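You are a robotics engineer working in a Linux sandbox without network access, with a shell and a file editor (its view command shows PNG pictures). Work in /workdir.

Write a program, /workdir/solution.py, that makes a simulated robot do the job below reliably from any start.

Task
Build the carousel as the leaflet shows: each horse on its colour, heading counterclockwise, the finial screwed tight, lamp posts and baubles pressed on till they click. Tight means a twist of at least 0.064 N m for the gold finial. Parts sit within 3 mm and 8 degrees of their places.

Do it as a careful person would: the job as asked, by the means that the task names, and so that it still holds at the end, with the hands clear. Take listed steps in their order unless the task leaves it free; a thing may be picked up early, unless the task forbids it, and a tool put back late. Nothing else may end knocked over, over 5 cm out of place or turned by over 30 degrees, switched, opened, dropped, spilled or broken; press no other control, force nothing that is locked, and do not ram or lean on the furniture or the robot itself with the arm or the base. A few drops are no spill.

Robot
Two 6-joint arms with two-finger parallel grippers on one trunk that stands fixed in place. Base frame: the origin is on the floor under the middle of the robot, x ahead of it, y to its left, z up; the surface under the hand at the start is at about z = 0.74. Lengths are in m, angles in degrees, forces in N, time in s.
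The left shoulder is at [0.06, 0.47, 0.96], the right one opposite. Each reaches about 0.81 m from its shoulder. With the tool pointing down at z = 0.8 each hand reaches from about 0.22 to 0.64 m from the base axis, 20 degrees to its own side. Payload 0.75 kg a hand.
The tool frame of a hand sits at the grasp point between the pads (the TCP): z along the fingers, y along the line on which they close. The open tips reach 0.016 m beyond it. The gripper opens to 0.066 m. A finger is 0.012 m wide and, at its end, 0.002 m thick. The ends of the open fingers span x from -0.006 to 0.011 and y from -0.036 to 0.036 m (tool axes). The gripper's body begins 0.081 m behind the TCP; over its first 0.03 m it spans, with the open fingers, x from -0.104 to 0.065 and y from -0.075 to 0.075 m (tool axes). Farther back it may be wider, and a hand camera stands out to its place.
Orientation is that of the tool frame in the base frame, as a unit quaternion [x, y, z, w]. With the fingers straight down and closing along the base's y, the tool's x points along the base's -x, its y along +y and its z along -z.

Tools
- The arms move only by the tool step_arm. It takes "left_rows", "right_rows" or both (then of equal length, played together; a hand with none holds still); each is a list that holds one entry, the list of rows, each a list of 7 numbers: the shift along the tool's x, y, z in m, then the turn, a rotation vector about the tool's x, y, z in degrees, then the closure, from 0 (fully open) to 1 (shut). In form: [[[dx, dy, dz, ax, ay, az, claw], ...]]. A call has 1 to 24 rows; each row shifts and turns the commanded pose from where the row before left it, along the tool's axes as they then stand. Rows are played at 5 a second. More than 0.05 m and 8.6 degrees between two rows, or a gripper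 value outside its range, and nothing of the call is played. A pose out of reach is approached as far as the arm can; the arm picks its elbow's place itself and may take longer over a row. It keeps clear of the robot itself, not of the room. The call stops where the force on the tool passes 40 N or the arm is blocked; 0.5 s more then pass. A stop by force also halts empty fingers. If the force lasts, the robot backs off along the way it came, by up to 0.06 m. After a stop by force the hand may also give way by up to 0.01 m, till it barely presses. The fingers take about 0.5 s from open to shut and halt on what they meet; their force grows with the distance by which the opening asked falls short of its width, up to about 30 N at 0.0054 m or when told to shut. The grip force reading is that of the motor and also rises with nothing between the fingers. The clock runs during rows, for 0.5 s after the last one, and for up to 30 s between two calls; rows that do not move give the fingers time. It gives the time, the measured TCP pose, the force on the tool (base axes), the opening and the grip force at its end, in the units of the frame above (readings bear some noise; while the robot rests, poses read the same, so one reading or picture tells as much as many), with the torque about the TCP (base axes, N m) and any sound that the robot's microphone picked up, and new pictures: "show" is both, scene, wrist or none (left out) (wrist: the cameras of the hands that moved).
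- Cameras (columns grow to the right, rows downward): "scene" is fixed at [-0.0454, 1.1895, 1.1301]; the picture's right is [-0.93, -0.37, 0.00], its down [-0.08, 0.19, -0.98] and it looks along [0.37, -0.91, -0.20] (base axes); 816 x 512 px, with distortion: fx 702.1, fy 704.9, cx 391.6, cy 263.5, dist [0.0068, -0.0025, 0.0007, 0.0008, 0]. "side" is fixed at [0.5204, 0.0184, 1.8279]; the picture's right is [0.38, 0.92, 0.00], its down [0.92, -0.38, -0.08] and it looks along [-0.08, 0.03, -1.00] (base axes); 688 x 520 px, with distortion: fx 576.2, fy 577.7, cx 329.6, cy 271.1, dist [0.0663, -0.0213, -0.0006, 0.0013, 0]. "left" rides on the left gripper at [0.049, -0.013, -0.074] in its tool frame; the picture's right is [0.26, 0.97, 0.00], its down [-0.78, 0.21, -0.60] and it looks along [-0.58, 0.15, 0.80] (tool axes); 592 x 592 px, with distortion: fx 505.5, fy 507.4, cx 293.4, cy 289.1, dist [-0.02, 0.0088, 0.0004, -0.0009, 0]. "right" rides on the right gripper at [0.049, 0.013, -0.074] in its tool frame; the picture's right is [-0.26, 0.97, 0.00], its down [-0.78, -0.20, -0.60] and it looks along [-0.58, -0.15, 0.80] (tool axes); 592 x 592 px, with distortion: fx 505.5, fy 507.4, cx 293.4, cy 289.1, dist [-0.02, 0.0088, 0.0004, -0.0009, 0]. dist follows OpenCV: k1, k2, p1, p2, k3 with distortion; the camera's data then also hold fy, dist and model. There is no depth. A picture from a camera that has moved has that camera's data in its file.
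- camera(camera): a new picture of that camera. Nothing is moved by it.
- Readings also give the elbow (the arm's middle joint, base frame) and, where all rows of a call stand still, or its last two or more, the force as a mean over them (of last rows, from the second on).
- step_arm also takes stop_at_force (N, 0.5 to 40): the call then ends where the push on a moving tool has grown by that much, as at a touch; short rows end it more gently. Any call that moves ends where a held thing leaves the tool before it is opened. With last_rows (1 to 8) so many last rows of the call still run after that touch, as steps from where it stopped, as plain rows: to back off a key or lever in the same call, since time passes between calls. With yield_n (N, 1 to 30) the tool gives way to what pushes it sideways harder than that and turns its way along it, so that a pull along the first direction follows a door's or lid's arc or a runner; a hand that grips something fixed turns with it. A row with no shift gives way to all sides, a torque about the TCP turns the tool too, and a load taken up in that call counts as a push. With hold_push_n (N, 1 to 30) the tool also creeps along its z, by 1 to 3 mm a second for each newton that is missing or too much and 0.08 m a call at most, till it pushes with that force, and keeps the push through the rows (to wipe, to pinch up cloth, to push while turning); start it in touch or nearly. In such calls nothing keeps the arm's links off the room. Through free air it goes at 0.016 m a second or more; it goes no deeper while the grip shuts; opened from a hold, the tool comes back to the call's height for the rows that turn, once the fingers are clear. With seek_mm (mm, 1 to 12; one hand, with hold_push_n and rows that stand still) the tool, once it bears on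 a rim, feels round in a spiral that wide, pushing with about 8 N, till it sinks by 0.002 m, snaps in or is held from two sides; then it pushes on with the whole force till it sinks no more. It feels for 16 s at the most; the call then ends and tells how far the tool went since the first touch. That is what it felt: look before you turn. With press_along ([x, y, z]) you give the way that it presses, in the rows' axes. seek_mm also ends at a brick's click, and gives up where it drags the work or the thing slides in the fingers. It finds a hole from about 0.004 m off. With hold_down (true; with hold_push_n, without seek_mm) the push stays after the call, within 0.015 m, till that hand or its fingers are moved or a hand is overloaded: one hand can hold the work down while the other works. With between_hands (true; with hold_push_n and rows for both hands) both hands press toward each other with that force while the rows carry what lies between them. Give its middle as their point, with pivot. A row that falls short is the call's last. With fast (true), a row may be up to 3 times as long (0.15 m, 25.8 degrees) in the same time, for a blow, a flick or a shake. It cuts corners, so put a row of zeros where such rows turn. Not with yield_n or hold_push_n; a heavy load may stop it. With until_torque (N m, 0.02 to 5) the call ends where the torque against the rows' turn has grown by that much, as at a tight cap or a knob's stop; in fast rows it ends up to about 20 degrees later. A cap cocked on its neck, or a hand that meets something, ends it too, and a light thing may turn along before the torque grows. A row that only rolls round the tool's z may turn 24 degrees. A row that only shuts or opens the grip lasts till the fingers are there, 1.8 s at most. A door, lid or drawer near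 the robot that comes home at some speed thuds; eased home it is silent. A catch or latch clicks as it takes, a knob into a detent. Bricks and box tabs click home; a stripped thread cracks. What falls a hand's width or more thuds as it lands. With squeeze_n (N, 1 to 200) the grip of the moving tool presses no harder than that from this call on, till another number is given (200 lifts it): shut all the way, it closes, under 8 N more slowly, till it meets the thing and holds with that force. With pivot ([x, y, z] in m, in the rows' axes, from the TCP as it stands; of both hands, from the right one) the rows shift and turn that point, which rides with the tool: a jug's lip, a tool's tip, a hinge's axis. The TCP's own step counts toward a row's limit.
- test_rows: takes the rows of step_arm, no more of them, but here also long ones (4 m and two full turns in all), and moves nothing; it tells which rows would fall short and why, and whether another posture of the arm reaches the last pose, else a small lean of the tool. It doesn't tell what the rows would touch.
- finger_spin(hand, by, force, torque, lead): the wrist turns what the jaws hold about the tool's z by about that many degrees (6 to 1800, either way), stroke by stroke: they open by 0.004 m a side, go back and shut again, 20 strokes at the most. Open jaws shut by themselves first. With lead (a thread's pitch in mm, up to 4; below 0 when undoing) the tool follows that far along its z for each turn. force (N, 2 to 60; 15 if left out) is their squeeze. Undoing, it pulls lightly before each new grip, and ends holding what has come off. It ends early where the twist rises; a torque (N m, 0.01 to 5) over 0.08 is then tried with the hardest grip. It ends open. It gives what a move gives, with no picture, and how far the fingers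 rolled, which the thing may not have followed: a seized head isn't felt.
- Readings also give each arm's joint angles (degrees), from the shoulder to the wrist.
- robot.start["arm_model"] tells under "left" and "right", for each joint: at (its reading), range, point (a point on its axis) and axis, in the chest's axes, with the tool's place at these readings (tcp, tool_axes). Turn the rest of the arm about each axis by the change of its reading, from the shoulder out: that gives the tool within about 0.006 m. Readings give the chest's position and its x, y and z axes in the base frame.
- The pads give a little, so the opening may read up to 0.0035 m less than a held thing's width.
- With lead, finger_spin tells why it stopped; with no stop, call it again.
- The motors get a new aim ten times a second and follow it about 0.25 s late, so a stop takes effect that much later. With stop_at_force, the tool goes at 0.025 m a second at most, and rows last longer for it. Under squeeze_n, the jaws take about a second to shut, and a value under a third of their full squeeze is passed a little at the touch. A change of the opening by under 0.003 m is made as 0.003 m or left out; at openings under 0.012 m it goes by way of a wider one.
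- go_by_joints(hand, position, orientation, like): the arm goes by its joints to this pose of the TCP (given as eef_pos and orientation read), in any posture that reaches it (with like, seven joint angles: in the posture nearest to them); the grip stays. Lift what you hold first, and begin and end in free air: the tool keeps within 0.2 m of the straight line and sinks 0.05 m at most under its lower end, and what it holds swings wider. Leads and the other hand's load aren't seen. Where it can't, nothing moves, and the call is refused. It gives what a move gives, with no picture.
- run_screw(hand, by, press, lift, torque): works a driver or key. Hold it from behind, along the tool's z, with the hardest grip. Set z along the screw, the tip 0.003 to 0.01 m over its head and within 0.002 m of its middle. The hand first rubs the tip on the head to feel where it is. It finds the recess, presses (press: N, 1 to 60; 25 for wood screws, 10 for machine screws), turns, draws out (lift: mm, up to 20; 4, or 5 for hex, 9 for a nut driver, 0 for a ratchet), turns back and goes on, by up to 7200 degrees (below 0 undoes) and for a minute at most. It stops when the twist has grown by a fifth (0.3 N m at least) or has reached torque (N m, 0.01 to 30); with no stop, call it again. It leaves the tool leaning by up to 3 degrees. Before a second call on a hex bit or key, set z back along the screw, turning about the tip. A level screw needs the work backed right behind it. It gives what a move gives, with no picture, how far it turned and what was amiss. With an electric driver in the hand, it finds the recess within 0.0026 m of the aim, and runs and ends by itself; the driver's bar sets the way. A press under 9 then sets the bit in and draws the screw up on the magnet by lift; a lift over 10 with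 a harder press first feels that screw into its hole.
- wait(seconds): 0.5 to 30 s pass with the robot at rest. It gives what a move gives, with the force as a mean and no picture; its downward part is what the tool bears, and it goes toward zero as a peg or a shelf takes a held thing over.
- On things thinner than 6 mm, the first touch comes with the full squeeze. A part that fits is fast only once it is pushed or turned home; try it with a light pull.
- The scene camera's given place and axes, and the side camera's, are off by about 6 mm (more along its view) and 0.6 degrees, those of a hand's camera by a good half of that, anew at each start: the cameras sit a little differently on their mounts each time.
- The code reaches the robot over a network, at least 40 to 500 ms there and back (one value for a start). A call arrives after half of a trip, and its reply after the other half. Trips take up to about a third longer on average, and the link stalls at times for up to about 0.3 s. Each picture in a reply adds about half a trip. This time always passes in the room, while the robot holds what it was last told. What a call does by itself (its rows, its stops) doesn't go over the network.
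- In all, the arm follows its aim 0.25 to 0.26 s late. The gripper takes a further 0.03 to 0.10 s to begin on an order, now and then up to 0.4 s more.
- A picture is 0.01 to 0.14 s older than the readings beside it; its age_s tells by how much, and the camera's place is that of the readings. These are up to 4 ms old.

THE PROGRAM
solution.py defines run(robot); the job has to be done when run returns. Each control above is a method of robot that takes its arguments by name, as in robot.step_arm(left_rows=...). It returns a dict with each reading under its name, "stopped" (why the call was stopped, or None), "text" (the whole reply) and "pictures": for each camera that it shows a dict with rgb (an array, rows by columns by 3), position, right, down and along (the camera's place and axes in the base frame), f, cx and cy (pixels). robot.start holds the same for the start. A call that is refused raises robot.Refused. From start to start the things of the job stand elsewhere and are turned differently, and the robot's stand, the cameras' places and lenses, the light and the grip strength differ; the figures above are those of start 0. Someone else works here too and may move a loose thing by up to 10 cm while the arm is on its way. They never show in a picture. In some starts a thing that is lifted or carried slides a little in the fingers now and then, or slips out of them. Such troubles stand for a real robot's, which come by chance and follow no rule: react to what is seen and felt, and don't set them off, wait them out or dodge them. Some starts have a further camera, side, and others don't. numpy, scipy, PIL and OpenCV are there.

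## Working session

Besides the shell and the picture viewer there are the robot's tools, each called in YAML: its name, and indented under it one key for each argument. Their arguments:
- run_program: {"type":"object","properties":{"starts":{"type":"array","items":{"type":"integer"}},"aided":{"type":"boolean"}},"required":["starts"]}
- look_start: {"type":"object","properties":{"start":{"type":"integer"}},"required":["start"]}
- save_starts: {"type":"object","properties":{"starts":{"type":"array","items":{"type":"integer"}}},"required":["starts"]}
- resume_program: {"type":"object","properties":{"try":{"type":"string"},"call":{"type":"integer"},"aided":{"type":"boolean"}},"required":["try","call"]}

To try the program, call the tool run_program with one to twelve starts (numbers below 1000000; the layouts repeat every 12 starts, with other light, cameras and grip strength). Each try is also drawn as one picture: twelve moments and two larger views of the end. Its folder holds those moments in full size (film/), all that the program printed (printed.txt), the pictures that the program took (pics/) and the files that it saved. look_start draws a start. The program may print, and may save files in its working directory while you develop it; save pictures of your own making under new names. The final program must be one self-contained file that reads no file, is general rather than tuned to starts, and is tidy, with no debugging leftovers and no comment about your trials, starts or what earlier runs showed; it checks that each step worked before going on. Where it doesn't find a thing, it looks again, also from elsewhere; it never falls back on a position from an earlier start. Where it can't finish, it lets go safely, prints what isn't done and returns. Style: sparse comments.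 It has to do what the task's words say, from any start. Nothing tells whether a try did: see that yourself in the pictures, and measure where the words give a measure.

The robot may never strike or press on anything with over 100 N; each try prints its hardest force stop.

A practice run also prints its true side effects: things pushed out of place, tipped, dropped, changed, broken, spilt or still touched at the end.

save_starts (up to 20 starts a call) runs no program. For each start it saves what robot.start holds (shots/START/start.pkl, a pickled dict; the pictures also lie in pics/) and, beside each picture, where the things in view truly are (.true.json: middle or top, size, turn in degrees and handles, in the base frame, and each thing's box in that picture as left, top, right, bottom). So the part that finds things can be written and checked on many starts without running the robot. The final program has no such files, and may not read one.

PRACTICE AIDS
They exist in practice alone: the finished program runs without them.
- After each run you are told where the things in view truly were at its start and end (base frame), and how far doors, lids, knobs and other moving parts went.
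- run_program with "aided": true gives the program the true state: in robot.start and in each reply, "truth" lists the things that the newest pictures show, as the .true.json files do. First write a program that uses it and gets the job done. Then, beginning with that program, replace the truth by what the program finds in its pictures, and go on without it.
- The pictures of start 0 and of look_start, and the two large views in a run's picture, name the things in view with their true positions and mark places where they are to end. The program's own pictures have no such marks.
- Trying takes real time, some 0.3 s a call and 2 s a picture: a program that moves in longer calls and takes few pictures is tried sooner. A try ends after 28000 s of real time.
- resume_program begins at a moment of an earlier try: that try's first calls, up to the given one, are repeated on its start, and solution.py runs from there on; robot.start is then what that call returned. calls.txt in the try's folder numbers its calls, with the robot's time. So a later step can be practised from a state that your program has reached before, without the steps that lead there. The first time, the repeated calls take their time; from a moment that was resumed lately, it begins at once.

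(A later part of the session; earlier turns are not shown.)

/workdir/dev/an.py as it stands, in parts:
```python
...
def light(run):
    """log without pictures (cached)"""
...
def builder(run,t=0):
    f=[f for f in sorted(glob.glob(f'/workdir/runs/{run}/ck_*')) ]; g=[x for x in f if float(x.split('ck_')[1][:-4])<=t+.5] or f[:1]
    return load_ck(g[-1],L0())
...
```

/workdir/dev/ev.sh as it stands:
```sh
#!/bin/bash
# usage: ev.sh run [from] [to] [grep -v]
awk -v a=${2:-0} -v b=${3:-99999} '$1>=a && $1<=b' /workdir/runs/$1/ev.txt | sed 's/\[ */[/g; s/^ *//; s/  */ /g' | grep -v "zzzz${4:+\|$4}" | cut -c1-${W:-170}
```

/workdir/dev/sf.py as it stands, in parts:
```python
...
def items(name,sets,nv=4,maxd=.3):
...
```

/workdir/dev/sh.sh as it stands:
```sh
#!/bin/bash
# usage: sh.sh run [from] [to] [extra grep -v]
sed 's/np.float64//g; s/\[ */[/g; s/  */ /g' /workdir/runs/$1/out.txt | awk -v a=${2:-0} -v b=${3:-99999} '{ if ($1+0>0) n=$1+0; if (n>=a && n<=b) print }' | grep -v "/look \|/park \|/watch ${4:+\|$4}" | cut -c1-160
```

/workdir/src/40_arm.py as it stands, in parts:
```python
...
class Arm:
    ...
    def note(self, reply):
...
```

```bash
cd /workdir/runs; for s in 50 52 55; do echo == $s; grep -h "short\|TROUBLE\|HEARD\|STOPPED\|wind " 029_start$s/ev.txt | sed 's/\[ */[/g; s/^ *[0-9]* t[0-9]* *//; s/  */ /g; s/short //; s/ r[15]//g' | cut -c1-135; done; grep -h "time_s" 029_start50/ev.txt | cut -c1-900
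```

```text
== 50
sq14 g11 raw1.58 op23.5>23.5 0.06 mv 0.13 0.17 0.14 0.15 f[8. -11. 0.] d(1.5,-0.4,-0.0) -23 gol(1,0,145) t0 y-50 str(1,0,103) t0 y85
sq14 g12 raw1.22 op23.2>23.2 -0.11 mv 0.16 0.12 0.14 0.13 f[9. -11. 0.] d(1.6,-0.7,-0.2) -23 gol(1,0,144) t0 y137 str(1,0,103) t0 y85
sq14 g11 raw0.84 op23.0>22.7 0.03 mv 0.16 0.16 0.12 0.17 f[8. -12. 1.] d(0.5,-0.1,-0.5) -23 gol(0,0,144) t0 y-36 str(1,0,103) t0 y84
sq14 g13 raw0.26 op22.5>22.5 -0.07 mv 0.12 0.12 0.13 0.13 f[9. -11. -1.] d(1.4,-1.1,-0.1) -23 gol(1,0,143) t0 y151 str(1,0,103) t0 y84
sq14 g12 raw0.41 op23.5>23.5 -0.04 mv 0.12 0.13 0.15 0.13 f[10. -11. 1.] d(0.4,-0.6,-0.3) -23 gol(0,0,143) t0 y128 str(1,0,103) t0 y84
sq14 g13 raw0.29 op22.5>22.5 -0.05 mv 0.11 0.16 0.13 0.16 f[9. -11. 0.] d(0.9,-0.5,-0.3) -23 gol(1,0,143) t0 y106 str(1,0,103) t0 y84
sq14 g12 raw-0.03 op23.5>23.5 0.07 mv 0.28 0.29 0.24 0.23 f[9. -11. -0.] d(2.5,-0.1,-0.1) -23 gol(2,0,143) t1 y84 str(1,0,103) t1 y82
sq14 g13 raw0.04 op22.5>23.0 0.08 mv 0.38 0.42 0.37 0.35 f[10. -12. -1.] d(1.1,1.6,0.3) -22 gol(1,2,143) t1 y74 str(1,1,103) t1 y81
sq14 g12 raw0.19 op22.5>23.0 -0.07 mv 0.34 0.30 0.29 0.26 f[9. -12. 1.] d(1.0,0.8,0.2) -22 gol(1,1,143) t1 y74 str(1,0,103) t1 y81
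sq14 g12 raw0.28 op22.5>23.0 0.04 mv 0.32 0.35 0.34 0.33 f[8. -11. -1.] d(0.1,0.4,0.1) -22 gol(1,0,143) t1 y74 str(1,0,103) t1 y81
sq14 g13 raw0.10 op22.5>23.0 0.00 mv 0.28 0.32 0.32 0.31 f[9. -11. 0.] d(1.6,-0.2,-0.3) -22 gol(1,0,143) t0 y74 str(1,0,103) t0 y81
sq14 g13 raw0.25 op22.5>23.0 -0.04 mv 0.33 0.33 0.28 0.36 f[10. -11. -0.] d(1.7,-0.7,-0.1) -22 gol(2,1,143) t1 y73 str(2,0,103) t1 y81
sq14 g13 raw0.53 op22.5>23.0 0.06 mv 0.37 0.37 0.36 0.34 f[9. -12. -2.] d(1.1,1.3,-0.1) -22 gol(0,1,144) t0 y72 str(0,1,103) t0 y80
sq14 g13 raw0.30 op22.5>23.0 0.02 mv 0.30 0.29 0.29 0.26 f[10. -11. -0.] d(1.8,0.4,-0.4) -23 gol(1,1,143) t1 y73 str(1,1,103) t1 y81
sq14 g13 raw0.27 op22.7>23.0 -0.06 mv 0.29 0.34 0.30 0.28 f[10. -11. -0.] d(0.0,-1.1,-0.4) -22 gol(1,0,143) t0 y72 str(1,0,103) t0 y81
sq14 g13 raw0.11 op22.7>23.0 -0.01 mv 0.31 0.32 0.31 0.33 f[9. -11. 1.] d(2.8,-0.5,0.0) -22 gol(2,1,143) t1 y72 str(2,1,103) t1 y81
sq14 g13 raw0.21 op22.7>23.0 -0.10 mv 0.31 0.25 0.27 0.25 f[8. -11. -0.] d(1.6,0.0,-0.2) -23 gol(1,1,143) t0 y72 str(1,1,103) t0 y81
sq14 g13 raw0.17 op22.7>23.0 0.01 mv 0.27 0.34 0.30 0.27 f[8. -9. -1.] d(0.9,1.1,-0.2) -22 gol(1,0,143) t0 y71 str(1,0,103) t0 y81
sq14 g13 raw0.14 op22.7>22.7 0.00 mv 0.33 0.26 0.23 0.27 f[10. -11. -1.] d(1.8,0.3,-0.4) -23 gol(2,1,143) t1 y71 str(2,1,103) t1 y80
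sq10 g8 raw-0.02 op23.0>23.0 -0.05 mv 0.25 0.28 0.27 0.27 f[10. -11. -2.] d(0.4,1.0,0.0) -22 gol(1,0,143) t0 y71 str(1,0,103) t0 y81
sq14 g11 raw0.03 op23.0>23.0 -0.02 mv 0.27 0.28 0.28 0.24 f[8. -12. 0.] d(0.3,1.8,0.3) -22 gol(1,1,143) t0 y71 str(1,1,103) t0 y81
sq18 g16 raw0.32 op22.7>22.7 -0.09 mv 0.35 0.31 0.32 0.27 f[8. -10. 0.] d(1.7,-0.6,-0.1) -22 gol(1,1,143) t0 y70 str(1,1,103) t0 y80
sq18 g16 raw0.18 op22.7>22.7 0.05 mv 0.31 0.32 0.32 0.33 f[9. -12. -0.] d(1.8,0.8,-0.3) -22 gol(1,0,143) t0 y70 str(1,0,103) t0 y80
sq22 g19 raw0.25 op22.5>22.5 0.00 mv 0.32 0.36 0.33 0.31 f[8. -10. 1.] d(1.7,0.3,-0.2) -23 gol(0,1,143) t0 y69 str(0,1,103) t0 y80
sq22 g19 raw0.30 op22.5>22.5 0.04 mv 0.32 0.35 0.38 0.34 f[10. -11. 0.] d(2.9,-0.1,-0.0) -23 gol(1,0,143) t0 y69 str(1,0,103) t0 y80
sq26 g24 raw0.20 op22.5>22.5 -0.05 mv 0.34 0.35 0.31 0.32 f[10. -11. -1.] d(1.7,1.1,0.0) -22 gol(3,1,143) t1 y67 str(2,1,103) t1 y79
sq26 g26 raw0.12 op22.2>22.5 -0.03 mv 0.39 0.40 0.28 0.29 f[8. -11. 1.] d(2.2,0.8,0.2) -22 gol(1,1,143) t0 y67 str(1,1,103) t0 y79
sq30 g33 raw0.24 op22.2>22.2 -0.03 mv 0.43 0.41 0.36 0.34 f[8. -10. -1.] d(2.2,0.6,0.1) -23 gol(1,2,143) t1 y65 str(1,1,103) t1 y78
sq30 g33 raw0.25 op22.2>22.2 -0.11 mv 0.47 0.42 0.37 0.33 f[9. -10. -1.] d(2.5,0.6,-0.2) -23 gol(2,1,143) t0 y64 str(2,1,103) t0 y78
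sq200 g33 raw0.24 op22.2>22.5 -0.06 mv 0.50 0.46 0.39 0.37 f[9. -11. -0.] d(2.3,0.7,-0.2) -22 gol(2,1,143) t1 y62 str(2,1,103) t1 y77
sq200 g33 raw0.02 op22.2>22.2 -0.05 mv 0.42 0.35 0.33 0.29 f[8. -11. -1.] d(2.0,0.7,0.1) -22 gol(1,1,143) t0 y62 str(1,1,103) t0 y78
sq200 g32 raw0.27 op22.2>22.2 -0.09 mv 0.41 0.44 0.37 0.33 f[9. -11. -0.] d(3.3,0.4,-0.4) -23 gol(2,1,143) t1 y62 str(2,1,103) t1 y77
sq200 g33 raw0.11 op22.2>22.2 -0.02 mv 0.43 0.41 0.35 0.30 f[10. -12. -1.] d(0.6,1.8,0.1) -22 gol(0,2,143) t1 y61 str(0,1,103) t1 y77
sq14 g12 raw0.18 op22.7>22.7 -0.08 mv 0.30 0.29 0.32 0.29 f[9. -11. 0.] d(2.2,-0.5,-0.1) -22 gol(1,1,143) t0 y63 str(1,1,103) t0 y79
== 52
STOPPED lift/n3 stopped in row 3 (left hand): the held thing left the tool; the commanded pose is now the measured one
TROUBLE the upper column slipped out of the hand @ set_in fetch grasp lift play take_stock
TROUBLE the upper column is not where it was @ persist find sight
HEARD thud
HEARD thud
STOPPED cross/n3 stopped (left hand): the held thing left the tool; the commanded pose is now the measured one
TROUBLE the upper column slipped out of the hand @ move travel cross swing_far swing take_stock
TROUBLE the upper column is not where it was @ persist find sight
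sq14 g12 raw1.52 op23.2>23.2 0.12 mv 0.11 0.16 0.13 0.16 f[11. 9. -1.] d(-0.3,-0.5,-0.1) -22 gol(-1,0,145) t0 y-79 str(0,0,103) t0 y177
sq14 g12 raw1.01 op22.6>22.6 0.01 mv 0.12 0.14 0.12 0.17 f[11. 9. -0.] d(0.2,0.3,-0.2) -23 gol(0,0,145) t0 y161 str(1,1,103) t0 y177
sq14 g13 raw0.77 op23.2>23.2 0.03 mv 0.17 0.03 0.02 0.03 f[2. 1. 0.] d(-2.5,-1.6,-0.2) -23 gol(0,0,144) t0 y42 str(0,0,103) t0 y177
sq14 g13 raw0.36 op22.9>22.9 0.00 mv 0.10 0.21 0.14 0.14 f[10. 7. -0.] d(1.0,0.0,-0.1) -22 gol(1,0,144) t0 y-76 str(1,1,103) t0 y177
sq14 g12 raw0.32 op22.9>22.9 -0.02 mv 0.10 0.13 0.11 0.14 f[12. 9. 0.] d(0.3,-0.6,-0.3) -23 gol(0,0,144) t0 y-98 str(0,1,103) t0 y177
sq14 g12 raw0.33 op22.9>22.9 -0.03 mv 0.08 0.09 0.05 0.08 f[12. 9. -0.] d(0.2,0.0,-0.1) -22 gol(0,0,144) t0 y-120 str(1,1,103) t0 y177
sq14 g13 raw0.16 op23.2>22.9 -0.01 mv 0.12 0.13 0.11 0.13 f[9. 7. 0.] d(0.4,0.1,-0.3) -22 gol(0,1,144) t0 y-142 str(0,1,103) t0 y176
sq14 g13 raw-0.00 op22.9>22.9 0.05 mv 0.11 0.11 0.10 0.12 f[12. 9. 0.] d(-1.1,-1.5,-0.5) -22 gol(0,0,144) t0 y-163 str(0,0,103) t0 y176
sq14 g13 raw0.07 op23.2>23.2 0.08 mv 0.11 0.13 0.09 0.15 f[12. 8. -0.] d(-0.4,-0.3,-0.2) -23 gol(0,1,144) t0 y174 str(0,1,103) t0 y176
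sq14 g13 raw-0.00 op22.9>22.9 -0.05 mv 0.13 0.13 0.11 0.12 f[11. 8. 0.] d(-0.3,-0.1,0.1) -23 gol(0,1,144) t0 y152 str(0,1,103) t0 y176
sq14 g12 raw-0.08 op23.2>23.2 0.01 mv 0.12 0.10 0.13 0.12 f[11. 9. 0.] d(-2.0,-1.8,-0.2) -22 gol(0,0,143) t0 y129 str(1,0,103) t0 y176
sq14 g13 raw0.11 op22.9>22.9 0.08 mv 0.10 0.09 0.08 0.07 f[12. 9. -0.] d(-0.1,0.1,0.2) -23 gol(0,1,143) t0 y107 str(1,1,103) t0 y176
sq14 g12 raw-0.06 op23.2>23.2 -0.03 mv 0.10 0.11 0.14 0.10 f[12. 9. 0.] d(0.2,0.1,-0.1) -23 gol(0,1,143) t0 y84 str(1,1,103) t0 y176
sq14 g13 raw-0.20 op22.9>22.9 -0.11 mv 0.15 0.19 0.17 0.21 f[12. 8. 0.] d(0.4,0.3,0.2) -22 gol(1,1,143) t0 y63 str(1,1,103) t0 y175
sq14 g13 raw0.00 op23.2>23.2 -0.13 mv 0.21 0.28 0.24 0.26 f[12. 8. -1.] d(-0.6,0.1,-0.3) -23 gol(-1,0,143) t1 y48 str(-1,0,103) t1 y174
sq14 g14 raw-0.25 op22.6>23.2 -0.05 mv 0.24 0.27 0.27 0.28 f[9. 7. 0.] d(-0.1,0.8,-0.1) -22 gol(-1,0,143) t1 y44 str(-1,0,103) t1 y174
sq14 g12 raw-0.04 op22.6>23.2 0.00 mv 0.30 0.27 0.30 0.26 f[9. 5. -1.] d(-2.1,0.6,-0.0) -23 gol(-2,0,143) t1 y44 str(-1,0,103) t1 y174
sq14 g12 raw-0.18 op22.6>23.2 0.08 mv 0.28 0.26 0.20 0.23 f[9. 6. -1.] d(-2.3,-0.1,-0.2) -22 gol(-1,0,143) t1 y44 str(-1,0,103) t1 y174
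sq14 g13 raw-0.00 op22.6>23.2 -0.13 mv 0.26 0.27 0.27 0.27 f[13. 8. -1.] d(-2.5,-0.7,0.2) -22 gol(-1,0,143) t1 y43 str(-1,0,103) t1 y17
sq10 g8 raw-0.07 op22.9>23.2 -0.05 mv 0.15 0.23 0.23 0.27 f[13. 9. 0.] d(-0.1,1.3,-0.3) -22 gol(-1,0,143) t0 y44 str(0,1,103) t0 y174
sq14 g13 raw-0.18 op22.6>23.2 -0.09 mv 0.24 0.29 0.29 0.26 f[12. 8. -0.] d(-0.1,0.9,-0.2) -22 gol(-1,0,143) t1 y43 str(-1,0,103) t1 y17
sq18 g16 raw-0.03 op22.6>22.9 -0.06 mv 0.22 0.23 0.20 0.21 f[6. 5. -2.] d(-2.1,0.6,-0.1) -22 gol(-2,-1,143) t1 y41 str(-1,0,103) t1 y17
sq18 g16 raw-0.20 op22.6>22.9 -0.03 mv 0.30 0.32 0.28 0.27 f[12. 8. 0.] d(-1.3,0.6,-0.1) -23 gol(-1,-1,143) t1 y40 str(-1,0,103) t1 y17
sq22 g21 raw-0.08 op22.3>22.6 -0.08 mv 0.31 0.33 0.33 0.30 f[10. 6. 0.] d(-0.8,1.5,-0.0) -22 gol(-1,1,143) t1 y36 str(-1,1,103) t1 y172
sq22 g20 raw-0.28 op22.3>22.6 -0.09 mv 0.33 0.36 0.34 0.31 f[12. 9. -0.] d(-1.4,1.5,-0.1) -22 gol(-1,2,143) t1 y36 str(-1,1,103) t1 y17
sq26 g26 raw-0.09 op22.3>22.3 0.14 mv 0.38 0.35 0.34 0.33 f[10. 8. -0.] d(-2.3,1.0,-0.2) -22 gol(-1,1,143) t1 y34 str(-1,1,103) t1 y171
sq26 g26 raw-0.02 op22.3>22.3 -0.13 mv 0.35 0.41 0.33 0.33 f[11. 8. 0.] d(-0.5,1.7,0.1) -22 gol(-1,2,143) t1 y33 str(0,2,103) t1 y171
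sq30 g26 raw-0.15 op22.3>22.3 -0.01 mv 0.35 0.37 0.31 0.33 f[12. 8. 0.] d(-1.5,0.9,0.1) -22 gol(-1,1,143) t0 y33 str(-1,1,103) t0 y171
sq30 g26 raw-0.11 op22.3>22.3 -0.02 mv 0.38 0.39 0.31 0.32 f[12. 9. 0.] d(-1.5,0.6,-0.1) -22 gol(-1,1,143) t1 y32 str(-1,1,103) t1 y171
sq200 g26 raw0.02 op22.3>22.3 0.10 mv 0.36 0.35 0.32 0.29 f[12. 9. -0.] d(-0.4,1.8,0.1) -22 gol(-1,1,143) t1 y32 str(-1,1,103) t1 y171
sq200 g26 raw0.04 op22.3>22.3 -0.12 mv 0.34 0.39 0.33 0.31 f[12. 9. 0.] d(-0.9,1.5,-0.0) -22 gol(-1,1,143) t1 y32 str(-1,1,103) t1 y171
sq200 g26 raw-0.19 op22.3>22.3 -0.04 mv 0.31 0.25 0.25 0.27 f[9. 7. -1.] d(-0.7,1.2,-0.0) -22 gol(-1,1,143) t1 y31 str(-1,1,103) t1 y17
sq200 g26 raw-0.05 op22.3>22.3 -0.06 mv 0.36 0.35 0.32 0.30 f[13. 8. -0.] d(-1.1,1.7,0.2) -22 gol(-2,1,143) t1 y31 str(-1,1,103) t1 y17
sq14 g12 raw-0.06 op22.6>22.6 -0.09 mv 0.18 0.23 0.22 0.23 f[12. 8. 0.] d(-1.5,-0.1,0.1) -22 gol(-1,0,143) t0 y32 str(0,0,103) t0 y173
== 55
TROUBLE the right arm finds no free way @ inspect watch move_to_best move travel cross
TROUBLE the right hand falls @ step set_in enter peck poise confirm
sq14 g12 raw1.58 op23.2>23.2 -0.14 mv 0.11 0.10 0.12 0.06 f[8. -11. -1.] d(0.2,-0.5,-0.1) -23 gol(1,-1,145) t0 y-140 str(1,0,103) t0 y-
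sq14 g12 raw1.33 op22.7>22.7 0.15 mv 0.07 0.09 0.10 0.13 f[7. -10. -2.] d(-1.7,-0.4,-0.2) -23 gol(-1,0,145) t1 y54 str(0,0,103) t1 y-95
sq14 g12 raw0.76 op23.2>23.2 -0.10 mv 0.08 0.11 0.11 0.13 f[8. -9. -0.] d(-0.0,-0.9,-0.3) -23 gol(0,0,144) t0 y-111 str(1,0,103) t0 y-9
sq14 g13 raw0.41 op23.2>23.2 0.07 mv 0.10 0.12 0.12 0.12 f[7. -11. 0.] d(0.2,-0.1,-0.1) -23 gol(0,0,144) t0 y85 str(0,1,103) t0 y-95
sq14 g12 raw0.39 op22.8>22.8 -0.13 mv 0.12 0.02 0.01 0.06 f[7. -10. -1.] d(-0.6,-0.4,-0.4) -23 gol(0,0,144) t0 y62 str(1,1,103) t0 y-95
sq14 g14 raw0.04 op23.1>23.1 -0.12 mv 0.11 0.06 0.09 0.08 f[9. -11. 0.] d(-1.0,-0.1,-0.2) -23 gol(0,0,144) t0 y40 str(0,0,103) t0 y-95
sq14 g12 raw0.24 op22.8>22.8 0.03 mv 0.10 0.12 0.13 0.10 f[8. -11. 0.] d(-1.1,0.2,-0.1) -23 gol(-1,1,144) t1 y18 str(0,1,103) t1 y-96
sq14 g12 raw0.14 op23.1>23.1 0.07 mv 0.06 0.11 0.08 0.07 f[8. -10. -1.] d(-0.9,0.2,-0.3) -23 gol(-1,-1,143) t0 y-5 str(0,0,103) t0 y-96
sq14 g13 raw-0.03 op22.8>22.8 -0.11 mv 0.07 0.11 0.13 0.09 f[8. -10. -1.] d(-0.6,-0.7,0.1) -23 gol(0,-1,143) t0 y-28 str(0,0,103) t0 y-
sq14 g12 raw-0.16 op23.2>23.1 -0.10 mv 0.07 0.09 0.10 0.07 f[4. -6. -1.] d(-0.7,-0.9,-0.3) -23 gol(0,0,143) t0 y-50 str(0,0,103) t0 y-9
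sq14 g13 raw-0.27 op22.8>22.8 -0.08 mv 0.11 0.10 0.10 0.11 f[8. -9. -0.] d(0.1,-0.3,0.0) -23 gol(0,0,143) t0 y-72 str(1,0,103) t0 y-96
sq14 g12 raw0.09 op23.2>22.8 0.13 mv 0.16 0.12 0.14 0.16 f[8. -10. -1.] d(0.1,-0.3,-0.1) -23 gol(0,1,143) t0 y-90 str(0,1,103) t0 y-97
sq14 g12 raw-0.12 op23.1>23.2 0.01 mv 0.10 0.09 0.07 0.07 f[5. -8. -3.] d(0.5,1.9,-0.2) -23 gol(-1,1,143) t1 y-96 str(0,1,103) t1 y-97
sq14 g12 raw-0.13 op22.8>23.2 -0.13 mv 0.13 0.16 0.19 0.20 f[8. -9. -1.] d(1.5,0.2,0.1) -23 gol(0,0,143) t0 y-96 str(1,0,103) t0 y-97
sq14 g12 raw-0.12 op22.9>23.2 -0.12 mv 0.22 0.17 0.17 0.14 f[8. -11. 0.] d(-0.6,0.8,-0.3) -23 gol(0,0,143) t0 y-96 str(0,1,103) t0 y-97
sq14 g12 raw-0.14 op22.8>23.2 0.15 mv 0.23 0.21 0.25 0.19 f[8. -11. -2.] d(-0.6,1.3,0.2) -23 gol(-1,0,143) t0 y-97 str(0,1,103) t0 y-97
sq14 g13 raw-0.16 op22.8>23.2 -0.13 mv 0.20 0.21 0.18 0.23 f[8. -11. 0.] d(0.8,1.1,-0.0) -23 gol(-1,1,143) t0 y-97 str(0,1,103) t0 y-97
sq14 g12 raw-0.01 op22.8>23.2 0.11 mv 0.20 0.18 0.20 0.19 f[8. -10. -1.] d(0.3,0.0,-0.2) -23 gol(-1,0,143) t0 y-98 str(0,0,103) t0 y-98
sq14 g12 raw-0.08 op22.8>23.3 -0.10 mv 0.17 0.22 0.19 0.17 f[9. -10. -0.] d(-0.3,0.3,0.1) -23 gol(-1,1,143) t0 y-98 str(0,1,103) t0 y-9
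sq10 g8 raw0.02 op22.9>23.4 -0.02 mv 0.12 0.18 0.19 0.17 f[8. -10. -0.] d(0.3,0.3,0.0) -23 gol(-1,1,143) t1 y-98 str(0,1,103) t1 y-97
sq14 g12 raw-0.22 op22.7>23.3 -0.09 mv 0.16 0.19 0.22 0.20 f[8. -10. -1.] d(0.2,-0.2,0.1) -23 gol(-1,0,143) t0 y-98 str(0,1,103) t0 y-9
sq18 g17 raw-0.04 op22.6>23.2 -0.11 mv 0.24 0.23 0.23 0.22 f[7. -10. -0.] d(0.2,0.4,-0.0) -22 gol(0,0,143) t0 y-100 str(0,1,103) t0 y-9
sq18 g15 raw-0.04 op22.6>23.3 0.11 mv 0.21 0.25 0.27 0.24 f[8. -10. -1.] d(-0.4,0.1,-0.1) -23 gol(-1,0,143) t0 y-100 str(0,0,103) t0 y-
sq22 g20 raw0.04 op22.6>23.1 -0.04 mv 0.33 0.32 0.26 0.25 f[7. -10. 0.] d(1.0,0.4,-0.3) -23 gol(1,1,143) t1 y-105 str(1,1,103) t1 y-100
sq22 g20 raw-0.17 op22.7>23.1 -0.12 mv 0.32 0.30 0.23 0.22 f[8. -9. -0.] d(1.0,0.5,-0.2) -23 gol(0,1,143) t0 y-106 str(0,1,103) t0 y-10
sq26 g26 raw-0.06 op22.6>22.9 -0.10 mv 0.37 0.32 0.31 0.31 f[9. -10. -1.] d(-0.6,1.0,0.1) -22 gol(-1,2,143) t1 y-109 str(0,2,103) t1 y-
sq26 g25 raw-0.20 op22.6>22.9 -0.03 mv 0.40 0.32 0.33 0.27 f[7. -10. -0.] d(0.1,0.7,0.1) -23 gol(0,2,143) t1 y-110 str(0,2,103) t1 y-10
sq30 g25 raw0.02 op22.6>22.8 -0.06 mv 0.41 0.31 0.26 0.25 f[4. -5. -0.] d(-0.1,0.9,-0.2) -22 gol(-1,1,143) t0 y-111 str(0,1,103) t0 y-1
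sq30 g25 raw-0.02 op22.6>22.8 -0.08 mv 0.33 0.38 0.32 0.30 f[8. -10. 0.] d(0.2,0.6,-0.1) -22 gol(0,2,143) t1 y-111 str(0,1,103) t1 y-10
sq200 g25 raw0.01 op22.6>22.8 -0.14 mv 0.37 0.36 0.35 0.33 f[8. -9. -0.] d(-0.4,0.9,-0.2) -22 gol(-1,2,143) t1 y-112 str(0,1,103) t1 y-
sq200 g25 raw0.05 op22.6>22.7 -0.12 mv 0.39 0.38 0.31 0.32 f[8. -10. -0.] d(-0.3,0.7,-0.2) -22 gol(-1,1,143) t0 y-113 str(0,1,103) t0 y
sq200 g25 raw-0.32 op22.4>22.7 -0.02 mv 0.37 0.37 0.31 0.34 f[8. -10. -0.] d(1.0,0.5,-0.3) -22 gol(0,1,143) t0 y-113 str(0,1,103) t0 y-
sq200 g25 raw-0.32 op22.4>22.6 -0.11 mv 0.35 0.36 0.30 0.30 f[8. -10. -1.] d(0.6,1.3,0.3) -23 gol(0,2,143) t1 y-114 str(1,2,103) t1 y-1
sq14 g12 raw0.02 op22.6>23.0 -0.08 mv 0.28 0.29 0.25 0.27 f[8. -10. -0.] d(-0.5,0.3,-0.3) -23 gol(2,0,143) t1 y-113 str(2,0,103) t1 y-1
 455 t892  time_s: 892.3 | left_eef_pos: [0.5236, 0.1087, 0.9346] | left_orientation: [-0.154, 0.937, 0.045, 0.312] | left_contact_force: [8.5, -11.3, 0.1] | left_mean force: [8.59, -10.83, 0.08] | left_moment: [-0.01, 0.13, 0.15] | left_opening: 0.0235 | left_grip_force: 11.3 | left_joint angles: [48.6, 39.1, 0.0, 62.5, -36.6, 66.6, 78.8] | left_elbow: [0.2159, 0.2932, 1.155] | right_eef_pos: [0.3358, -0.4698, 1.0513] | right_orientation: [-0.001, 1.0, -0.001, 0.02] | right_contact_force: [5.1, 2.1, 1.7] | right_mean force: [4.92, 0.96, 2.14] | right_moment: [-0.02, -0.03, -0.09] | right_opening: 0.066 | right_grip_force: 0.0 | right_joint angles: [0.1, -17.2, 0.0, 109.7, -0.1, 85.3, 0.0] | right_elbow: [0.028, -0.4701, 1.2642] | left joints allow a turn about the tool's z of: [250.0, -90.0] | chest position: [-0.0002, -0.0, 0.9601] | chest axes: [[1.0, 0.0, 0.0], [0.0, 1.0, 0.0], [0.0,
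```

```bash
cd /workdir/runs; for s in 48; do echo == $s; grep -h "probe\|TROUBLE\|HEARD\|STOPPED\|grasp\|put_down" 029_start$s/ev.txt | sed 's/\[ */[/g; s/^ *\([0-9]*\) t[0-9]* */\1 /; s/  */ /g; s/probe //; s/roll 0 //' | cut -c1-115; done;  grep -h "probe" 029_start41/ev.txt | awk '{print $4,$(NF-1)}' | tr '\n' ' '
```

```text
== 48
77 grasp tealH (-137.8,-50.8,-5.5) l az -7 lean 47 camunder op15
85 put_down (-175.5,-15.5,-50.0) tilt0 ()
90 landed tool(-182.6,-18.3,27.7) az -165 lean 46 camunder tea(-170,-13,-6) t1 y29
92 slack tool(-182.7,-18.2,27.7) az -165 lean 46 camunder tea(-170,-13,-6) t1 y29
94 open tool(-182.8,-18.0,27.8) az -165 lean 46 camunder tea(-170,-12,-6) t0 y29
96 lifted tool(-182.8,-17.7,63.6) az -165 lean 46 camunder tea(-170,-13,-6) t0 y29
98 parked tea(-170,-13,-6) t0 y29
98 grasp tealH (-175.3,-15.4,-6.0) l az 0 lean 47 camunder op15
106 put_down (-175.5,-15.5,-50.0) tilt0 ()
110 landed tool(-169.0,-18.1,29.0) az 0 lean 47 camunder tea(-172,-16,-6) t1 y30
112 slack tool(-169.0,-17.9,29.1) az 0 lean 47 camunder tea(-172,-16,-6) t1 y30
114 open tool(-169.0,-17.8,29.0) az 0 lean 47 camunder tea(-172,-16,-6) t0 y30
116 lifted tool(-169.6,-16.9,64.3) az 0 lean 47 camunder tea(-172,-16,-6) t0 y30
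118 parked tea(-172,-16,-6) t0 y30
118 grasp tealH (-175.3,-15.4,-6.0) l az -90 lean 53 camunder op15
126 put_down (-175.5,-15.5,-50.0) tilt0 ()
130 landed tool(-176.6,-21.2,29.9) az -119 lean 54 camunder tea(-170,-16,-6) t1 y1
132 slack tool(-176.8,-21.2,30.0) az -119 lean 54 camunder tea(-170,-16,-6) t1 y1
134 open tool(-177.1,-21.1,30.3) az -119 lean 54 camunder tea(-171,-17,-6) t0 y1
136 lifted tool(-178.2,-20.8,67.6) az -119 lean 54 camunder tea(-171,-17,-6) t0 y1
138 parked tea(-171,-17,-6) t0 y1
138 grasp tealH (-175.2,-15.5,-6.0) l az 7 lean 47 camunder op15
146 put_down (-175.5,-15.5,-50.0) tilt0 ()
150 landed tool(-170.0,-15.5,30.1) az 7 lean 46 camunder tea(-171,-16,-6) t0 y0
152 slack tool(-169.9,-15.5,30.1) az 7 lean 46 camunder tea(-171,-16,-6) t0 y0
154 open tool(-169.9,-15.5,30.1) az 7 lean 46 camunder tea(-171,-16,-6) t0 y0
156 lifted tool(-170.2,-16.0,67.3) az 6 lean 46 camunder tea(-171,-16,-6) t0 y0
158 parked tea(-171,-16,-6) t0 y0
158 grasp tealH (-175.2,-15.5,-6.0) l az 37 lean 53 camunder op15
166 put_down (-175.5,-15.5,-50.0) tilt0 ()
170 landed tool(-169.9,-13.6,30.0) az 37 lean 54 camunder tea(-170,-17,-6) t1 y0
172 slack tool(-169.9,-13.6,30.0) az 37 lean 54 camunder tea(-170,-17,-6) t1 y0
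174 open tool(-169.7,-14.2,29.8) az 37 lean 54 camunder tea(-170,-18,-6) t1 y0
176 lifted tool(-169.2,-14.3,66.1) az 37 lean 54 camunder tea(-170,-18,-6) t0 y0
178 parked tea(-170,-18,-6) t0 y0
178 grasp tealH (-175.2,-15.5,-6.0) l az 52 lean 53 camunder op15
186 put_down (-175.5,-15.5,-50.0) tilt0 ()
190 landed tool(-170.6,-10.0,31.3) az 52 lean 53 camunder tea(-171,-16,-6) t1 y0
192 slack tool(-170.7,-9.5,31.7) az 52 lean 53 camunder tea(-171,-16,-6) t1 y0
194 open tool(-170.6,-9.9,31.5) az 51 lean 53 camunder tea(-171,-17,-6) t0 y0
196 lifted tool(-170.3,-9.5,66.5) az 51 lean 54 camunder tea(-171,-17,-6) t0 y0
198 parked tea(-171,-17,-6) t0 y0
198 grasp tealH (-175.2,-15.5,-6.0) l az -150 lean 53 camunder op15
206 put_down (-175.5,-15.5,-50.0) tilt0 ()
210 landed tool(-180.3,-20.1,30.5) az -149 lean 53 camunder tea(-170,-16,-6) t1 y0
212 slack tool(-180.3,-20.1,30.5) az -149 lean 53 camunder tea(-170,-16,-6) t1 y0
214 open tool(-180.3,-20.1,30.5) az -149 lean 53 camunder tea(-171,-16,-6) t0 y0
216 lifted tool(-180.0,-19.9,66.4) az -149 lean 53 camunder tea(-171,-16,-6) t0 y0
218 parked tea(-171,-16,-6) t0 y0
218 grasp tealH (-175.2,-15.5,-6.0) l az 59 lean 47 camunder op15
226 put_down (-175.5,-15.5,-50.0) tilt0 ()
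230 landed tool(-173.3,-11.8,30.4) az 59 lean 46 camunder tea(-171,-17,-6) t1 y-1
232 slack tool(-173.3,-11.8,30.4) az 59 lean 46 camunder tea(-171,-17,-6) t1 y-1
234 open tool(-173.0,-12.3,30.1) az 59 lean 46 camunder tea(-171,-18,-6) t1 y-1
236 lifted tool(-172.7,-11.3,66.0) az 59 lean 46 camunder tea(-171,-18,-6) t0 y-1
238 parked tea(-171,-18,-6) t0 y-1
238 grasp tealH (-175.2,-15.5,-6.0) l az -150 lean 47 camunder op15
246 put_down (-175.5,-15.5,-50.0) tilt0 ()
250 landed tool(-180.8,-19.3,30.2) az -149 lean 46 camunder tea(-171,-16,-6) t1 y1
252 slack tool(-181.1,-19.3,30.2) az -149 lean 46 camunder tea(-171,-16,-6) t1 y1
254 open tool(-181.1,-19.1,30.3) az -149 lean 46 camunder tea(-155,-16,-34) t73 y18
256 lifted tool(-182.2,-18.6,64.8) az -149 lean 46 camunder tea(-155,-16,-34) t73 y18
258 parked tea(-155,-16,-34) t73 y18
landed t1 slack t0 open t0 lifted t0 parked t0 landed t0 slack t0 open t0 lifted t0 parked t0 landed t0 slack t0 open t0 lifted t0 parked t0 landed t1 slack t1 open t0 lifted t0 parked t0 landed t1 slack t1 open t0 lifted t0 parked t0 landed t0 slack t0 open t0 lifted t0 parked t0 landed t0 slack t0 open t0 lifted t0 parked t0 landed t2 slack t2 open t1 lifted t1 parked t1 landed t1 slack t1 open t0 lifted t0 parked t0 
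```

```bash
cd /workdir/runs; grep -h "sight\|calibrate.*left" 029_start48/ev.txt | cut -c1-130 | tail -12; cd ../dev; grep -n "TROUBLE" ../runs/029_start55/ev.txt; W=150 bash ev.sh 029_start55 77 460 | grep -B7 -A5 TROUBLE
```

```text
  21 t48 calibrate -> left n10 err[ 0.2  0.4  0.2 -1.4  1.2 -0.3]
  80 t176  sight -> (-135.9,-50.8,-6.5) [true-(-1.4,-0.4,0.5) tilt0 yaw-172 vs tilt0 yaw-170]
 101 t213  sight -> (-173.9,-14.8,-5.6) [true-(-0.2,-0.6,-0.5) tilt0 yaw29 vs tilt0 yaw29]
 121 t245  sight -> (-175.5,-17.6,-5.1) [true-(-0.6,-0.8,-0.9) tilt0 yaw30 vs tilt0 yaw30]
 141 t276  sight -> (-175.4,-16.5,-5.4) [true-(-0.4,-0.5,-0.6) tilt0 yaw1 vs tilt0 yaw0]
 161 t307  sight -> (-175.2,-15.6,-5.9) [true-(-0.5,-0.4,-0.2) tilt0 yaw0 vs tilt0 yaw0]
 181 t338  sight -> (-173.6,-16.8,-6.0) [true-(-1.2,-1.2,-0.1) tilt0 yaw0 vs tilt0 yaw0]
 201 t370  sight -> (-175.3,-17.3,-5.2) [true-(-0.4,0.2,-0.9) tilt0 yaw0 vs tilt0 yaw0]
 221 t401  sight -> (-175.3,-15.7,-5.6) [true-(-0.4,-0.4,-0.4) tilt0 yaw0 vs tilt0 yaw1]
 241 t433  sight -> (-175.6,-18.7,-5.6) [true-(-0.2,0.8,-0.3) tilt0 yaw-1 vs tilt1 yaw0]
12: 115 t252  TROUBLE the right arm finds no free way @ inspect watch move_to_best move travel cross
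55: 313 t659  TROUBLE the right hand falls short @ step set_in enter peck poise confirm
77 t158 map_bench -> 36 views cpu34 canopy(-78,207,t0) purpleH(-122,-270,t0) pinkH(-116,-128,t0) tealH(-115,-62,t0) lower(-55,-379,t1) upper(4,-294,t0
77 t158 step 0 purpleH ck=158.0 cpu34 wall174 mem296
77 t158 grasp purpleH (-122.8,-271.0,-6.2) l az -74 lean 46 roll 0 camover op15
80 t191 sight -> (-122.9,-270.8,-6.4) [true-(-0.8,-0.7,0.4) tilt0 yaw-7 vs tilt0 yaw-6]
102 t226 line_up -> az 22 lean 46 roll 0 camover [true-(0.4,-0.3,-0.2) tilt1 yaw90 vs tilt0 yaw89]
107 t240 peck -> True (0.8,-0.1,5.5)
110 t244 sink -> True (1.2,0.1,0.4)
115 t252 TROUBLE the right arm finds no free way @ inspect watch move_to_best move travel cross
117 t260 inspect -> (0.2,0.0,-0.1) [0.2 -0.1 -0.1] [true-(-0.3,-1.0,0.1) tilt0 yaw90 vs tilt0 yaw89]
117 t260 step 0 whiteH ck=259.7 cpu41 wall270 mem296
117 t260 grasp whiteH (-118.4,-232.0,-6.4) l az -72 lean 40 roll 0 camunder op15
122 t272 sight -> (-118.2,-232.2,-6.5) [true-(0.9,-0.0,0.5) tilt0 yaw-170 vs tilt0 yaw-170]
134 t297 line_up -> az -81 lean 40 roll 0 camunder [true-(0.6,0.5,-0.7) tilt1 yaw-179 vs tilt0 yaw-179]
--
288 t608 inspect -> (0.2,-0.1,-0.1) [0. -0.3 -0.9] [true-(-0.2,0.1,0.1) tilt0 yaw92 vs tilt0 yaw0]
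288 t608 step 0 upper ck=608.5 cpu65 wall671 mem296
288 t608 examine upper(4.9,-294.9,7.4)
288 t608 grasp upper (4.6,-294.9,7.4) r az -30 lean 47 roll 0 camover op45
293 t621 sight -> (4.4,-294.7,9.1) [true-(0.6,-0.3,-2.1) tilt0 yaw-90 vs tilt1 yaw0]
299 t633 feel_hold -> op32.4 [true-(0.1,-0.6,-1.1) tilt1 yaw-90 vs tilt1 yaw1]
312 t656 line_up -> az 58 lean 47 roll 0 camover [true-(0.8,-0.1,0.4) tilt1 yaw-2 vs tilt1 yaw93]
313 t659 TROUBLE the right hand falls short @ step set_in enter peck poise confirm
313 t659 recover 
315 t662 set_aside right
315 t662 put_down (-205.5,-162.5,-50.0) tilt0 ()
323 t679 find 
323 t679 step 0 upper ck=679.1 cpu68 wall756 mem296
```

```bash
cd /workdir/dev; bash sh.sh 029_start55 299 316 refine; python3 - <<'EOF'
from an import *
L=light('029_start55'); b=builder('029_start55',650); a=b.arms[1]
for n in range(302,316):
    if L[n][2]: a.note(L[n][2]); print(n,np.round(a.q/DEG,1), np.round((a.q+a.errors[:6])/DEG), L[n][2]['text'].split('\n')[-1][:150] if n==313 else '')
print(np.array(L[313][1]['right_rows'][0]))
print([l for l in L[313][2]['text'].split('\n') if not l.startswith(('left','right_','chest'))])
EOF
```

```text
299 t633 look/n3 r op32.4 g24 F[5. 7. -5.] part [6.3 -295.3 -4. ] tilt [-1.9 0.9]
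# feel_hold -> op32.4 [true-(0.1,-0.6,-1.1) tilt1 yaw-90 vs tilt1 yaw1]
REFUSED go_by_joints it found no way there; nothing moved
301 t638 cross/n3 r op32.4 g26 F[5. 5. -2.] part [38.2 -152.8 44. ] tilt [-54.6 -10.8]
REFUSED go_by_joints it found no way there; nothing moved
303 t640 cross/n3 r op32.4 g25 F[12. 11. -2.] part [23.6 -101.4 76.9] tilt [-41.1 20.2]
304 t643 cross/n3 r op32.4 g25 F[12. 13. 0.] part [-13.1 -23.7 146.1] tilt [-0.6 -0.6]
305 t644 cross/n3 r op32.4 g25 F[-12. -12. -1.] part [-1.7 -1.1 72.7] tilt [-0.1 0.4]
306 t645 g2/n3 r op32.4 g25 F[1. -0. 2.] part [-0. -0.7 51.7] tilt [-0.5 0.3]
307 t647 open_wide/n3 l op66.0 g0 F[6. -2. 2.] tool [-189.6 369.2 262.1]
308 t649 cross/n3 l op66.0 g0 F[-7. 3. 1.] tool [-63.3 56.1 101.4]
309 t650 look/n3 l op66.0 g0 F[-7. 4. 1.] tool [-62.9 55.8 101.4]
310 t653 cross/n3 l op66.0 g0 F[-8. 2. 1.] tool [12.3 125.9 109.7]
311 t655 cross/n3 l op66.0 g0 F[-11. 3. 3.] tool [61.8 60.7 98.6]
312 t656 look/n3 l op66.0 g0 F[-11. 3. 2.] tool [61.8 60.6 98.7]
# line_up -> az 58 lean 47 roll 0 camover [true-(0.8,-0.1,0.4) tilt1 yaw-2 vs tilt1 yaw93]
313 t659 land/n3 r op32.4 g26 F[13. 13. -3.] part [-3. 1.7 59.5] tilt [-3.1 -1.9]
# TROUBLE the right hand falls short @ step set_in enter peck poise confirm
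Trouble: the right hand falls short.
# recover 
314 t660 lift/n3 l op66.0 g0 F[0. 0. -4.] tool [61.7 60.5 117.3]
315 t662 lift/n3 r op32.3 g25 F[11. 12. -2.] part [-3.6 -0.1 102.5] tilt [-5.9 -4.8]
# set_aside right
# put_down (-205.5,-162.5,-50.0) tilt0 ()
316 t665 cross/n3 l op66.0 g0 F[5. -1. 3.] tool [-188.9 369.2 262.1]
303 [ 47.5  44.   58.2  -3.5  42.9 106.7] [ 48.  44.  58.  -6.  44. 107.] 
304 [ 47.5  43.2  49.7  14.4  38.3 164.2] [ 48.  43.  49.  12.  40. 165.] 
305 [ 48.3  54.3  42.2  13.6  35.7 164.9] [ 49.  54.  42.  11.  37. 165.] 
306 [ 48.2  55.5  44.1  14.6  32.3 163.4] [ 49.  55.  44.  12.  34. 164.] 
307 [ 48.2  55.5  44.1  14.6  32.3 163.4] [ 49.  55.  44.  12.  34. 164.] 
308 [ 48.2  55.4  44.3  14.5  32.  163.6] [ 49.  55.  44.  12.  34. 164.] 
309 [ 48.3  55.4  44.3  14.5  32.  163.6] [ 49.  55.  44.  12.  34. 164.] 
310 [ 48.3  55.4  44.3  14.5  32.  163.6] [ 49.  55.  44.  12.  34. 164.] 
311 [ 48.2  55.5  44.3  14.5  32.1 163.6] [ 49.  55.  44.  12.  34. 164.] 
312 [ 48.2  55.5  44.3  14.5  32.1 163.6] [ 49.  55.  44.  12.  34. 164.] 
313 [ 50.1  51.6  51.9   6.   23.5 174.8] [ 50.  52.  52.   4.  25. 175.] chest axes: [[1.0, 0.0, 0.0], [0.0, 1.0, 0.0], [0.0, 0.0, 1.0]]
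314 [ 50.1  51.6  52.2   6.   23.3 174.9] [ 50.  51.  52.   4.  25. 175.] 
315 [ 50.2  46.   56.7   5.3  20.3 175.2] [ 50.  46.  56.   3.  22. 176.] 
[[ 0.02 -0.01 -0.01  0.03  1.52 -0.58  1.  ]
 [ 0.    0.   -0.   -1.39  0.73  0.4   1.  ]
 [ 0.   -0.01 -0.01 -4.62  4.12  3.72  1.  ]
 [-0.   -0.   -0.    0.   -0.   -0.    1.  ]
 [-0.02  0.01  0.01  0.26 -2.36 -0.18  1.  ]
 [-0.    0.    0.    0.8  -1.09 -0.2   1.  ]
 [-0.01  0.    0.01  2.09 -1.98 -0.54  1.  ]
 [-0.    0.    0.    0.    0.   -0.    1.  ]]
['time_s: 659.3', 'right hand out of reach, approached as far as the arm can: row 3 (row 3: joint 6 at its end (1 is at the shoulder); short by 0.003 m and 2.0 degrees)', "right joints allow a turn about the tool's z of: [0.0, -350.0]"]
```

```bash
cd /workdir/dev; W=140 bash ev.sh 029_start52 280 560 "seek" | head -60
```

```text
280 t520 sight -> (-183.7,-63.0,1.6) [true-(-0.3,0.0,0.4) tilt0 yaw151 vs tilt0 yaw-68]
280 t520 grasp upper (-183.7,-63.0,1.6) l az -99 lean 33 roll 0 camunder op45
283 t526 sight -> (-183.8,-62.9,2.1) [true-(-0.2,-0.1,-0.1) tilt0 yaw151 vs tilt1 yaw-32]
288 t536 STOPPED lift/n3 stopped in row 3 (left hand): the held thing left the tool; the commanded pose is now the measured one
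288 t536 TROUBLE the upper column slipped out of the hand @ set_in fetch grasp lift play take_stock
288 t536 recover 
289 t537 find upper
296 t549 TROUBLE the upper column is not where it was @ persist find sight
298 t553 HEARD thud
331 t597 step 0 upper ck=596.9 cpu77 wall670 mem300
331 t597 examine upper(-94.7,487.2,-34.4)
336 t608 sight -> (-94.2,487.1,-34.5) [true-(-0.8,-1.1,1.5) tilt90 yaw-80 vs tilt90 yaw100]
336 t608 grasp upper (-94.2,487.1,-34.5) l az 102 lean 2 roll 2 camover op45
339 t614 sight -> (-94.4,486.7,-34.2) [true-(-0.6,-0.7,1.2) tilt90 yaw-80 vs tilt89 yaw100]
345 t625 feel_hold -> op32.5 [true-(-1.2,-0.5,1.5) tilt90 yaw-80 vs tilt89 yaw99]
345 t625 put_down (-199.5,125.0,-32.8) tilt90 ()
346 t627 HEARD thud
346 t627 STOPPED cross/n3 stopped (left hand): the held thing left the tool; the commanded pose is now the measured one
346 t627 TROUBLE the upper column slipped out of the hand @ move travel cross swing_far swing take_stock
346 t627 recover 
347 t628 find upper
354 t639 TROUBLE the upper column is not where it was @ persist find sight
421 t735 step 0 upper ck=734.6 cpu98 wall819 mem300
421 t735 examine upper(-291.7,230.7,-33.7)
426 t747 sight -> (-292.6,231.2,-34.5) [true-(0.6,-1.2,1.5) tilt90 yaw-154 vs tilt90 yaw-153]
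426 t747 grasp upper (-292.6,231.2,-34.5) l az 131 lean 47 roll 15 camunder op45
428 t752 sight -> (-291.9,230.1,-33.5) [true-(-0.1,-0.1,0.5) tilt90 yaw-154 vs tilt90 yaw21]
434 t762 feel_hold -> op32.5 [true-(-0.6,0.6,0.8) tilt90 yaw-154 vs tilt90 yaw20]
434 t762 put_down (-154.5,99.0,-32.9) tilt90 ()
444 t780 grasp upper (-199.5,73.0,-32.9) l az 28 lean 36 roll 0 camunder op45
450 t791 sight -> (-198.9,67.8,-32.6) [true-(0.9,1.2,-0.4) tilt90 yaw-60 vs tilt88 yaw129]
450 t791 grasp upper (-198.9,67.8,-32.6) l az 28 lean 34 roll 0 camunder op45
454 t797 sight -> (-199.1,67.8,-32.6) [true-(1.1,1.2,-0.4) tilt90 yaw-60 vs tilt89 yaw127]
460 t807 feel_hold -> op32.5 [true-(1.0,1.0,-0.2) tilt90 yaw-60 vs tilt89 yaw124]
468 t822 line_up -> az -81 lean 54 roll 0 camover [true-(-0.1,-0.3,0.6) tilt0 yaw-13 vs tilt0 yaw-95]
473 t835 peck -> True (-0.2,0.0,5.4)
476 t838 sink -> True (0.5,-0.8,-0.1)
484 t850 inspect -> (-0.1,-0.5,0.3) [0.1 0.1 -0. ] [true-(0.2,0.0,0.0) tilt0 yaw-2 vs tilt0 yaw-90]
484 t850 step 0 canopy ck=849.6 cpu108 wall957 mem300
484 t850 grasp canopy (-15.1,179.6,-15.2) l az 22 lean 39 roll 0 camover op41
489 t860 sight -> (-14.7,180.0,-15.6) [true-(-0.3,0.0,0.6) tilt0 yaw-90 vs tilt0 yaw-90]
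495 t870 feel_hold -> op29.5 [true-(-0.6,-0.3,1.1) tilt0 yaw-90 vs tilt0 yaw-90]
507 t887 line_up -> az -64 lean 40 roll 0 camover [true-(0.1,-0.3,0.1) tilt0 yaw-177 vs tilt0 yaw-177]
511 t897 peck -> True (-0.5,0.2,48.2)
518 t906 sink -> True (1.5,-0.8,-0.0)
527 t920 inspect -> (0.5,-0.4,0.2) [0.4 0.1 0.4] [true-(0.7,-0.8,-0.1) tilt0 yaw-177 vs tilt0 yaw-177]
527 t920 step 0 finial ck=919.5 cpu113 wall1049 mem300
527 t920 grasp finial (-49.2,308.2,-26.5) l az -31 lean 54 roll 0 camunder op35
532 t930 sight -> (-49.7,308.3,-26.3) [true-(-0.3,-0.3,0.3) tilt86 yaw-32 vs tilt87 yaw132]
539 t942 feel_hold -> op22.3 [true-(-0.3,-0.1,1.0) tilt86 yaw-32 vs tilt86 yaw138]
549 t959 line_up -> az -33 lean 31 roll 0 camover [true-(-0.6,-0.2,0.3) tilt1 yaw146 vs tilt0 yaw-34]
552 t967 peck -> True (0.5,-0.5,-0.0)
555 t970 sink -> True (-0.1,-0.0,-0.2)
```

```bash
cd /workdir/dev; python3 - <<'EOF'
from an import *
import os
for f in sorted(glob.glob('/workdir/runs/02[789]*')):
    run=os.path.basename(f)
    try: L=light(run)
    except Exception: continue
    for n,l in enumerate(L):
        if l[2] and 'out of reach' in l[2]['text']:
            rows=[v for k,v in l[1].items() if k.endswith('rows')]
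            print(run,n,len(rows[0][0]) if rows else '', [x[55:230] for x in l[2]['text'].split('\n') if 'out of reach' in x], [k for k in l[2] if 'reach' in k][:1] if n==313 else '')
EOF
```

```text
027_start29 124 10 ['an: row 9 (row 9: joint 2 at its end (1 is at the shoulder); short by 0.003 m and 0.0 degrees)'] 
027_start35 347 2 ['an: row 1 (row 1: the arm would meet the other arm; short by 0.005 m and 1.0 degrees)'] 
027_start35 348 2 ['an: row 1 (row 1: the arm would meet the other arm; short by 0.006 m and 1.0 degrees)'] 
027_start35 349 2 ['an: row 1 (row 1: the arm would meet the other arm; short by 0.006 m and 1.0 degrees)'] 
027_start35 350 2 ['an: row 1 (row 1: the arm would meet the other arm; short by 0.005 m and 1.0 degrees)'] 
027_start35 351 2 ['an: row 1 (row 1: the arm would meet the other arm; short by 0.005 m and 1.0 degrees)'] 
027_start35 352 2 ['an: row 1 (row 1: the arm would meet the other arm; short by 0.005 m and 1.0 degrees)'] 
027_start35 353 2 ['an: row 1 (row 1: the arm would meet the other arm; short by 0.006 m and 1.0 degrees)'] 
027_start35 354 2 ['an: row 1 (row 1: the arm would meet the other arm; short by 0.006 m and 1.0 degrees)'] 
027_start35 355 2 ['an: row 1 (row 1: the arm would meet the other arm; short by 0.006 m and 1.0 degrees)'] 
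027_start35 356 2 ['an: row 1 (row 1: the arm would meet the other arm; short by 0.005 m and 1.0 degrees)'] 
027_start35 357 2 ['an: row 1 (row 1: the arm would meet the other arm; short by 0.005 m and 1.0 degrees)'] 
029_start55 313 8 ['an: row 3 (row 3: joint 6 at its end (1 is at the shoulder); short by 0.003 m and 2.0 degrees)'] ['right hand out of reach, approached as far as the arm can']
029_start55 315 3 ['an: row 2 (row 2: joint 6 at its end (1 is at the shoulder); short by 0.009 m and 2.0 degrees)'] 
```

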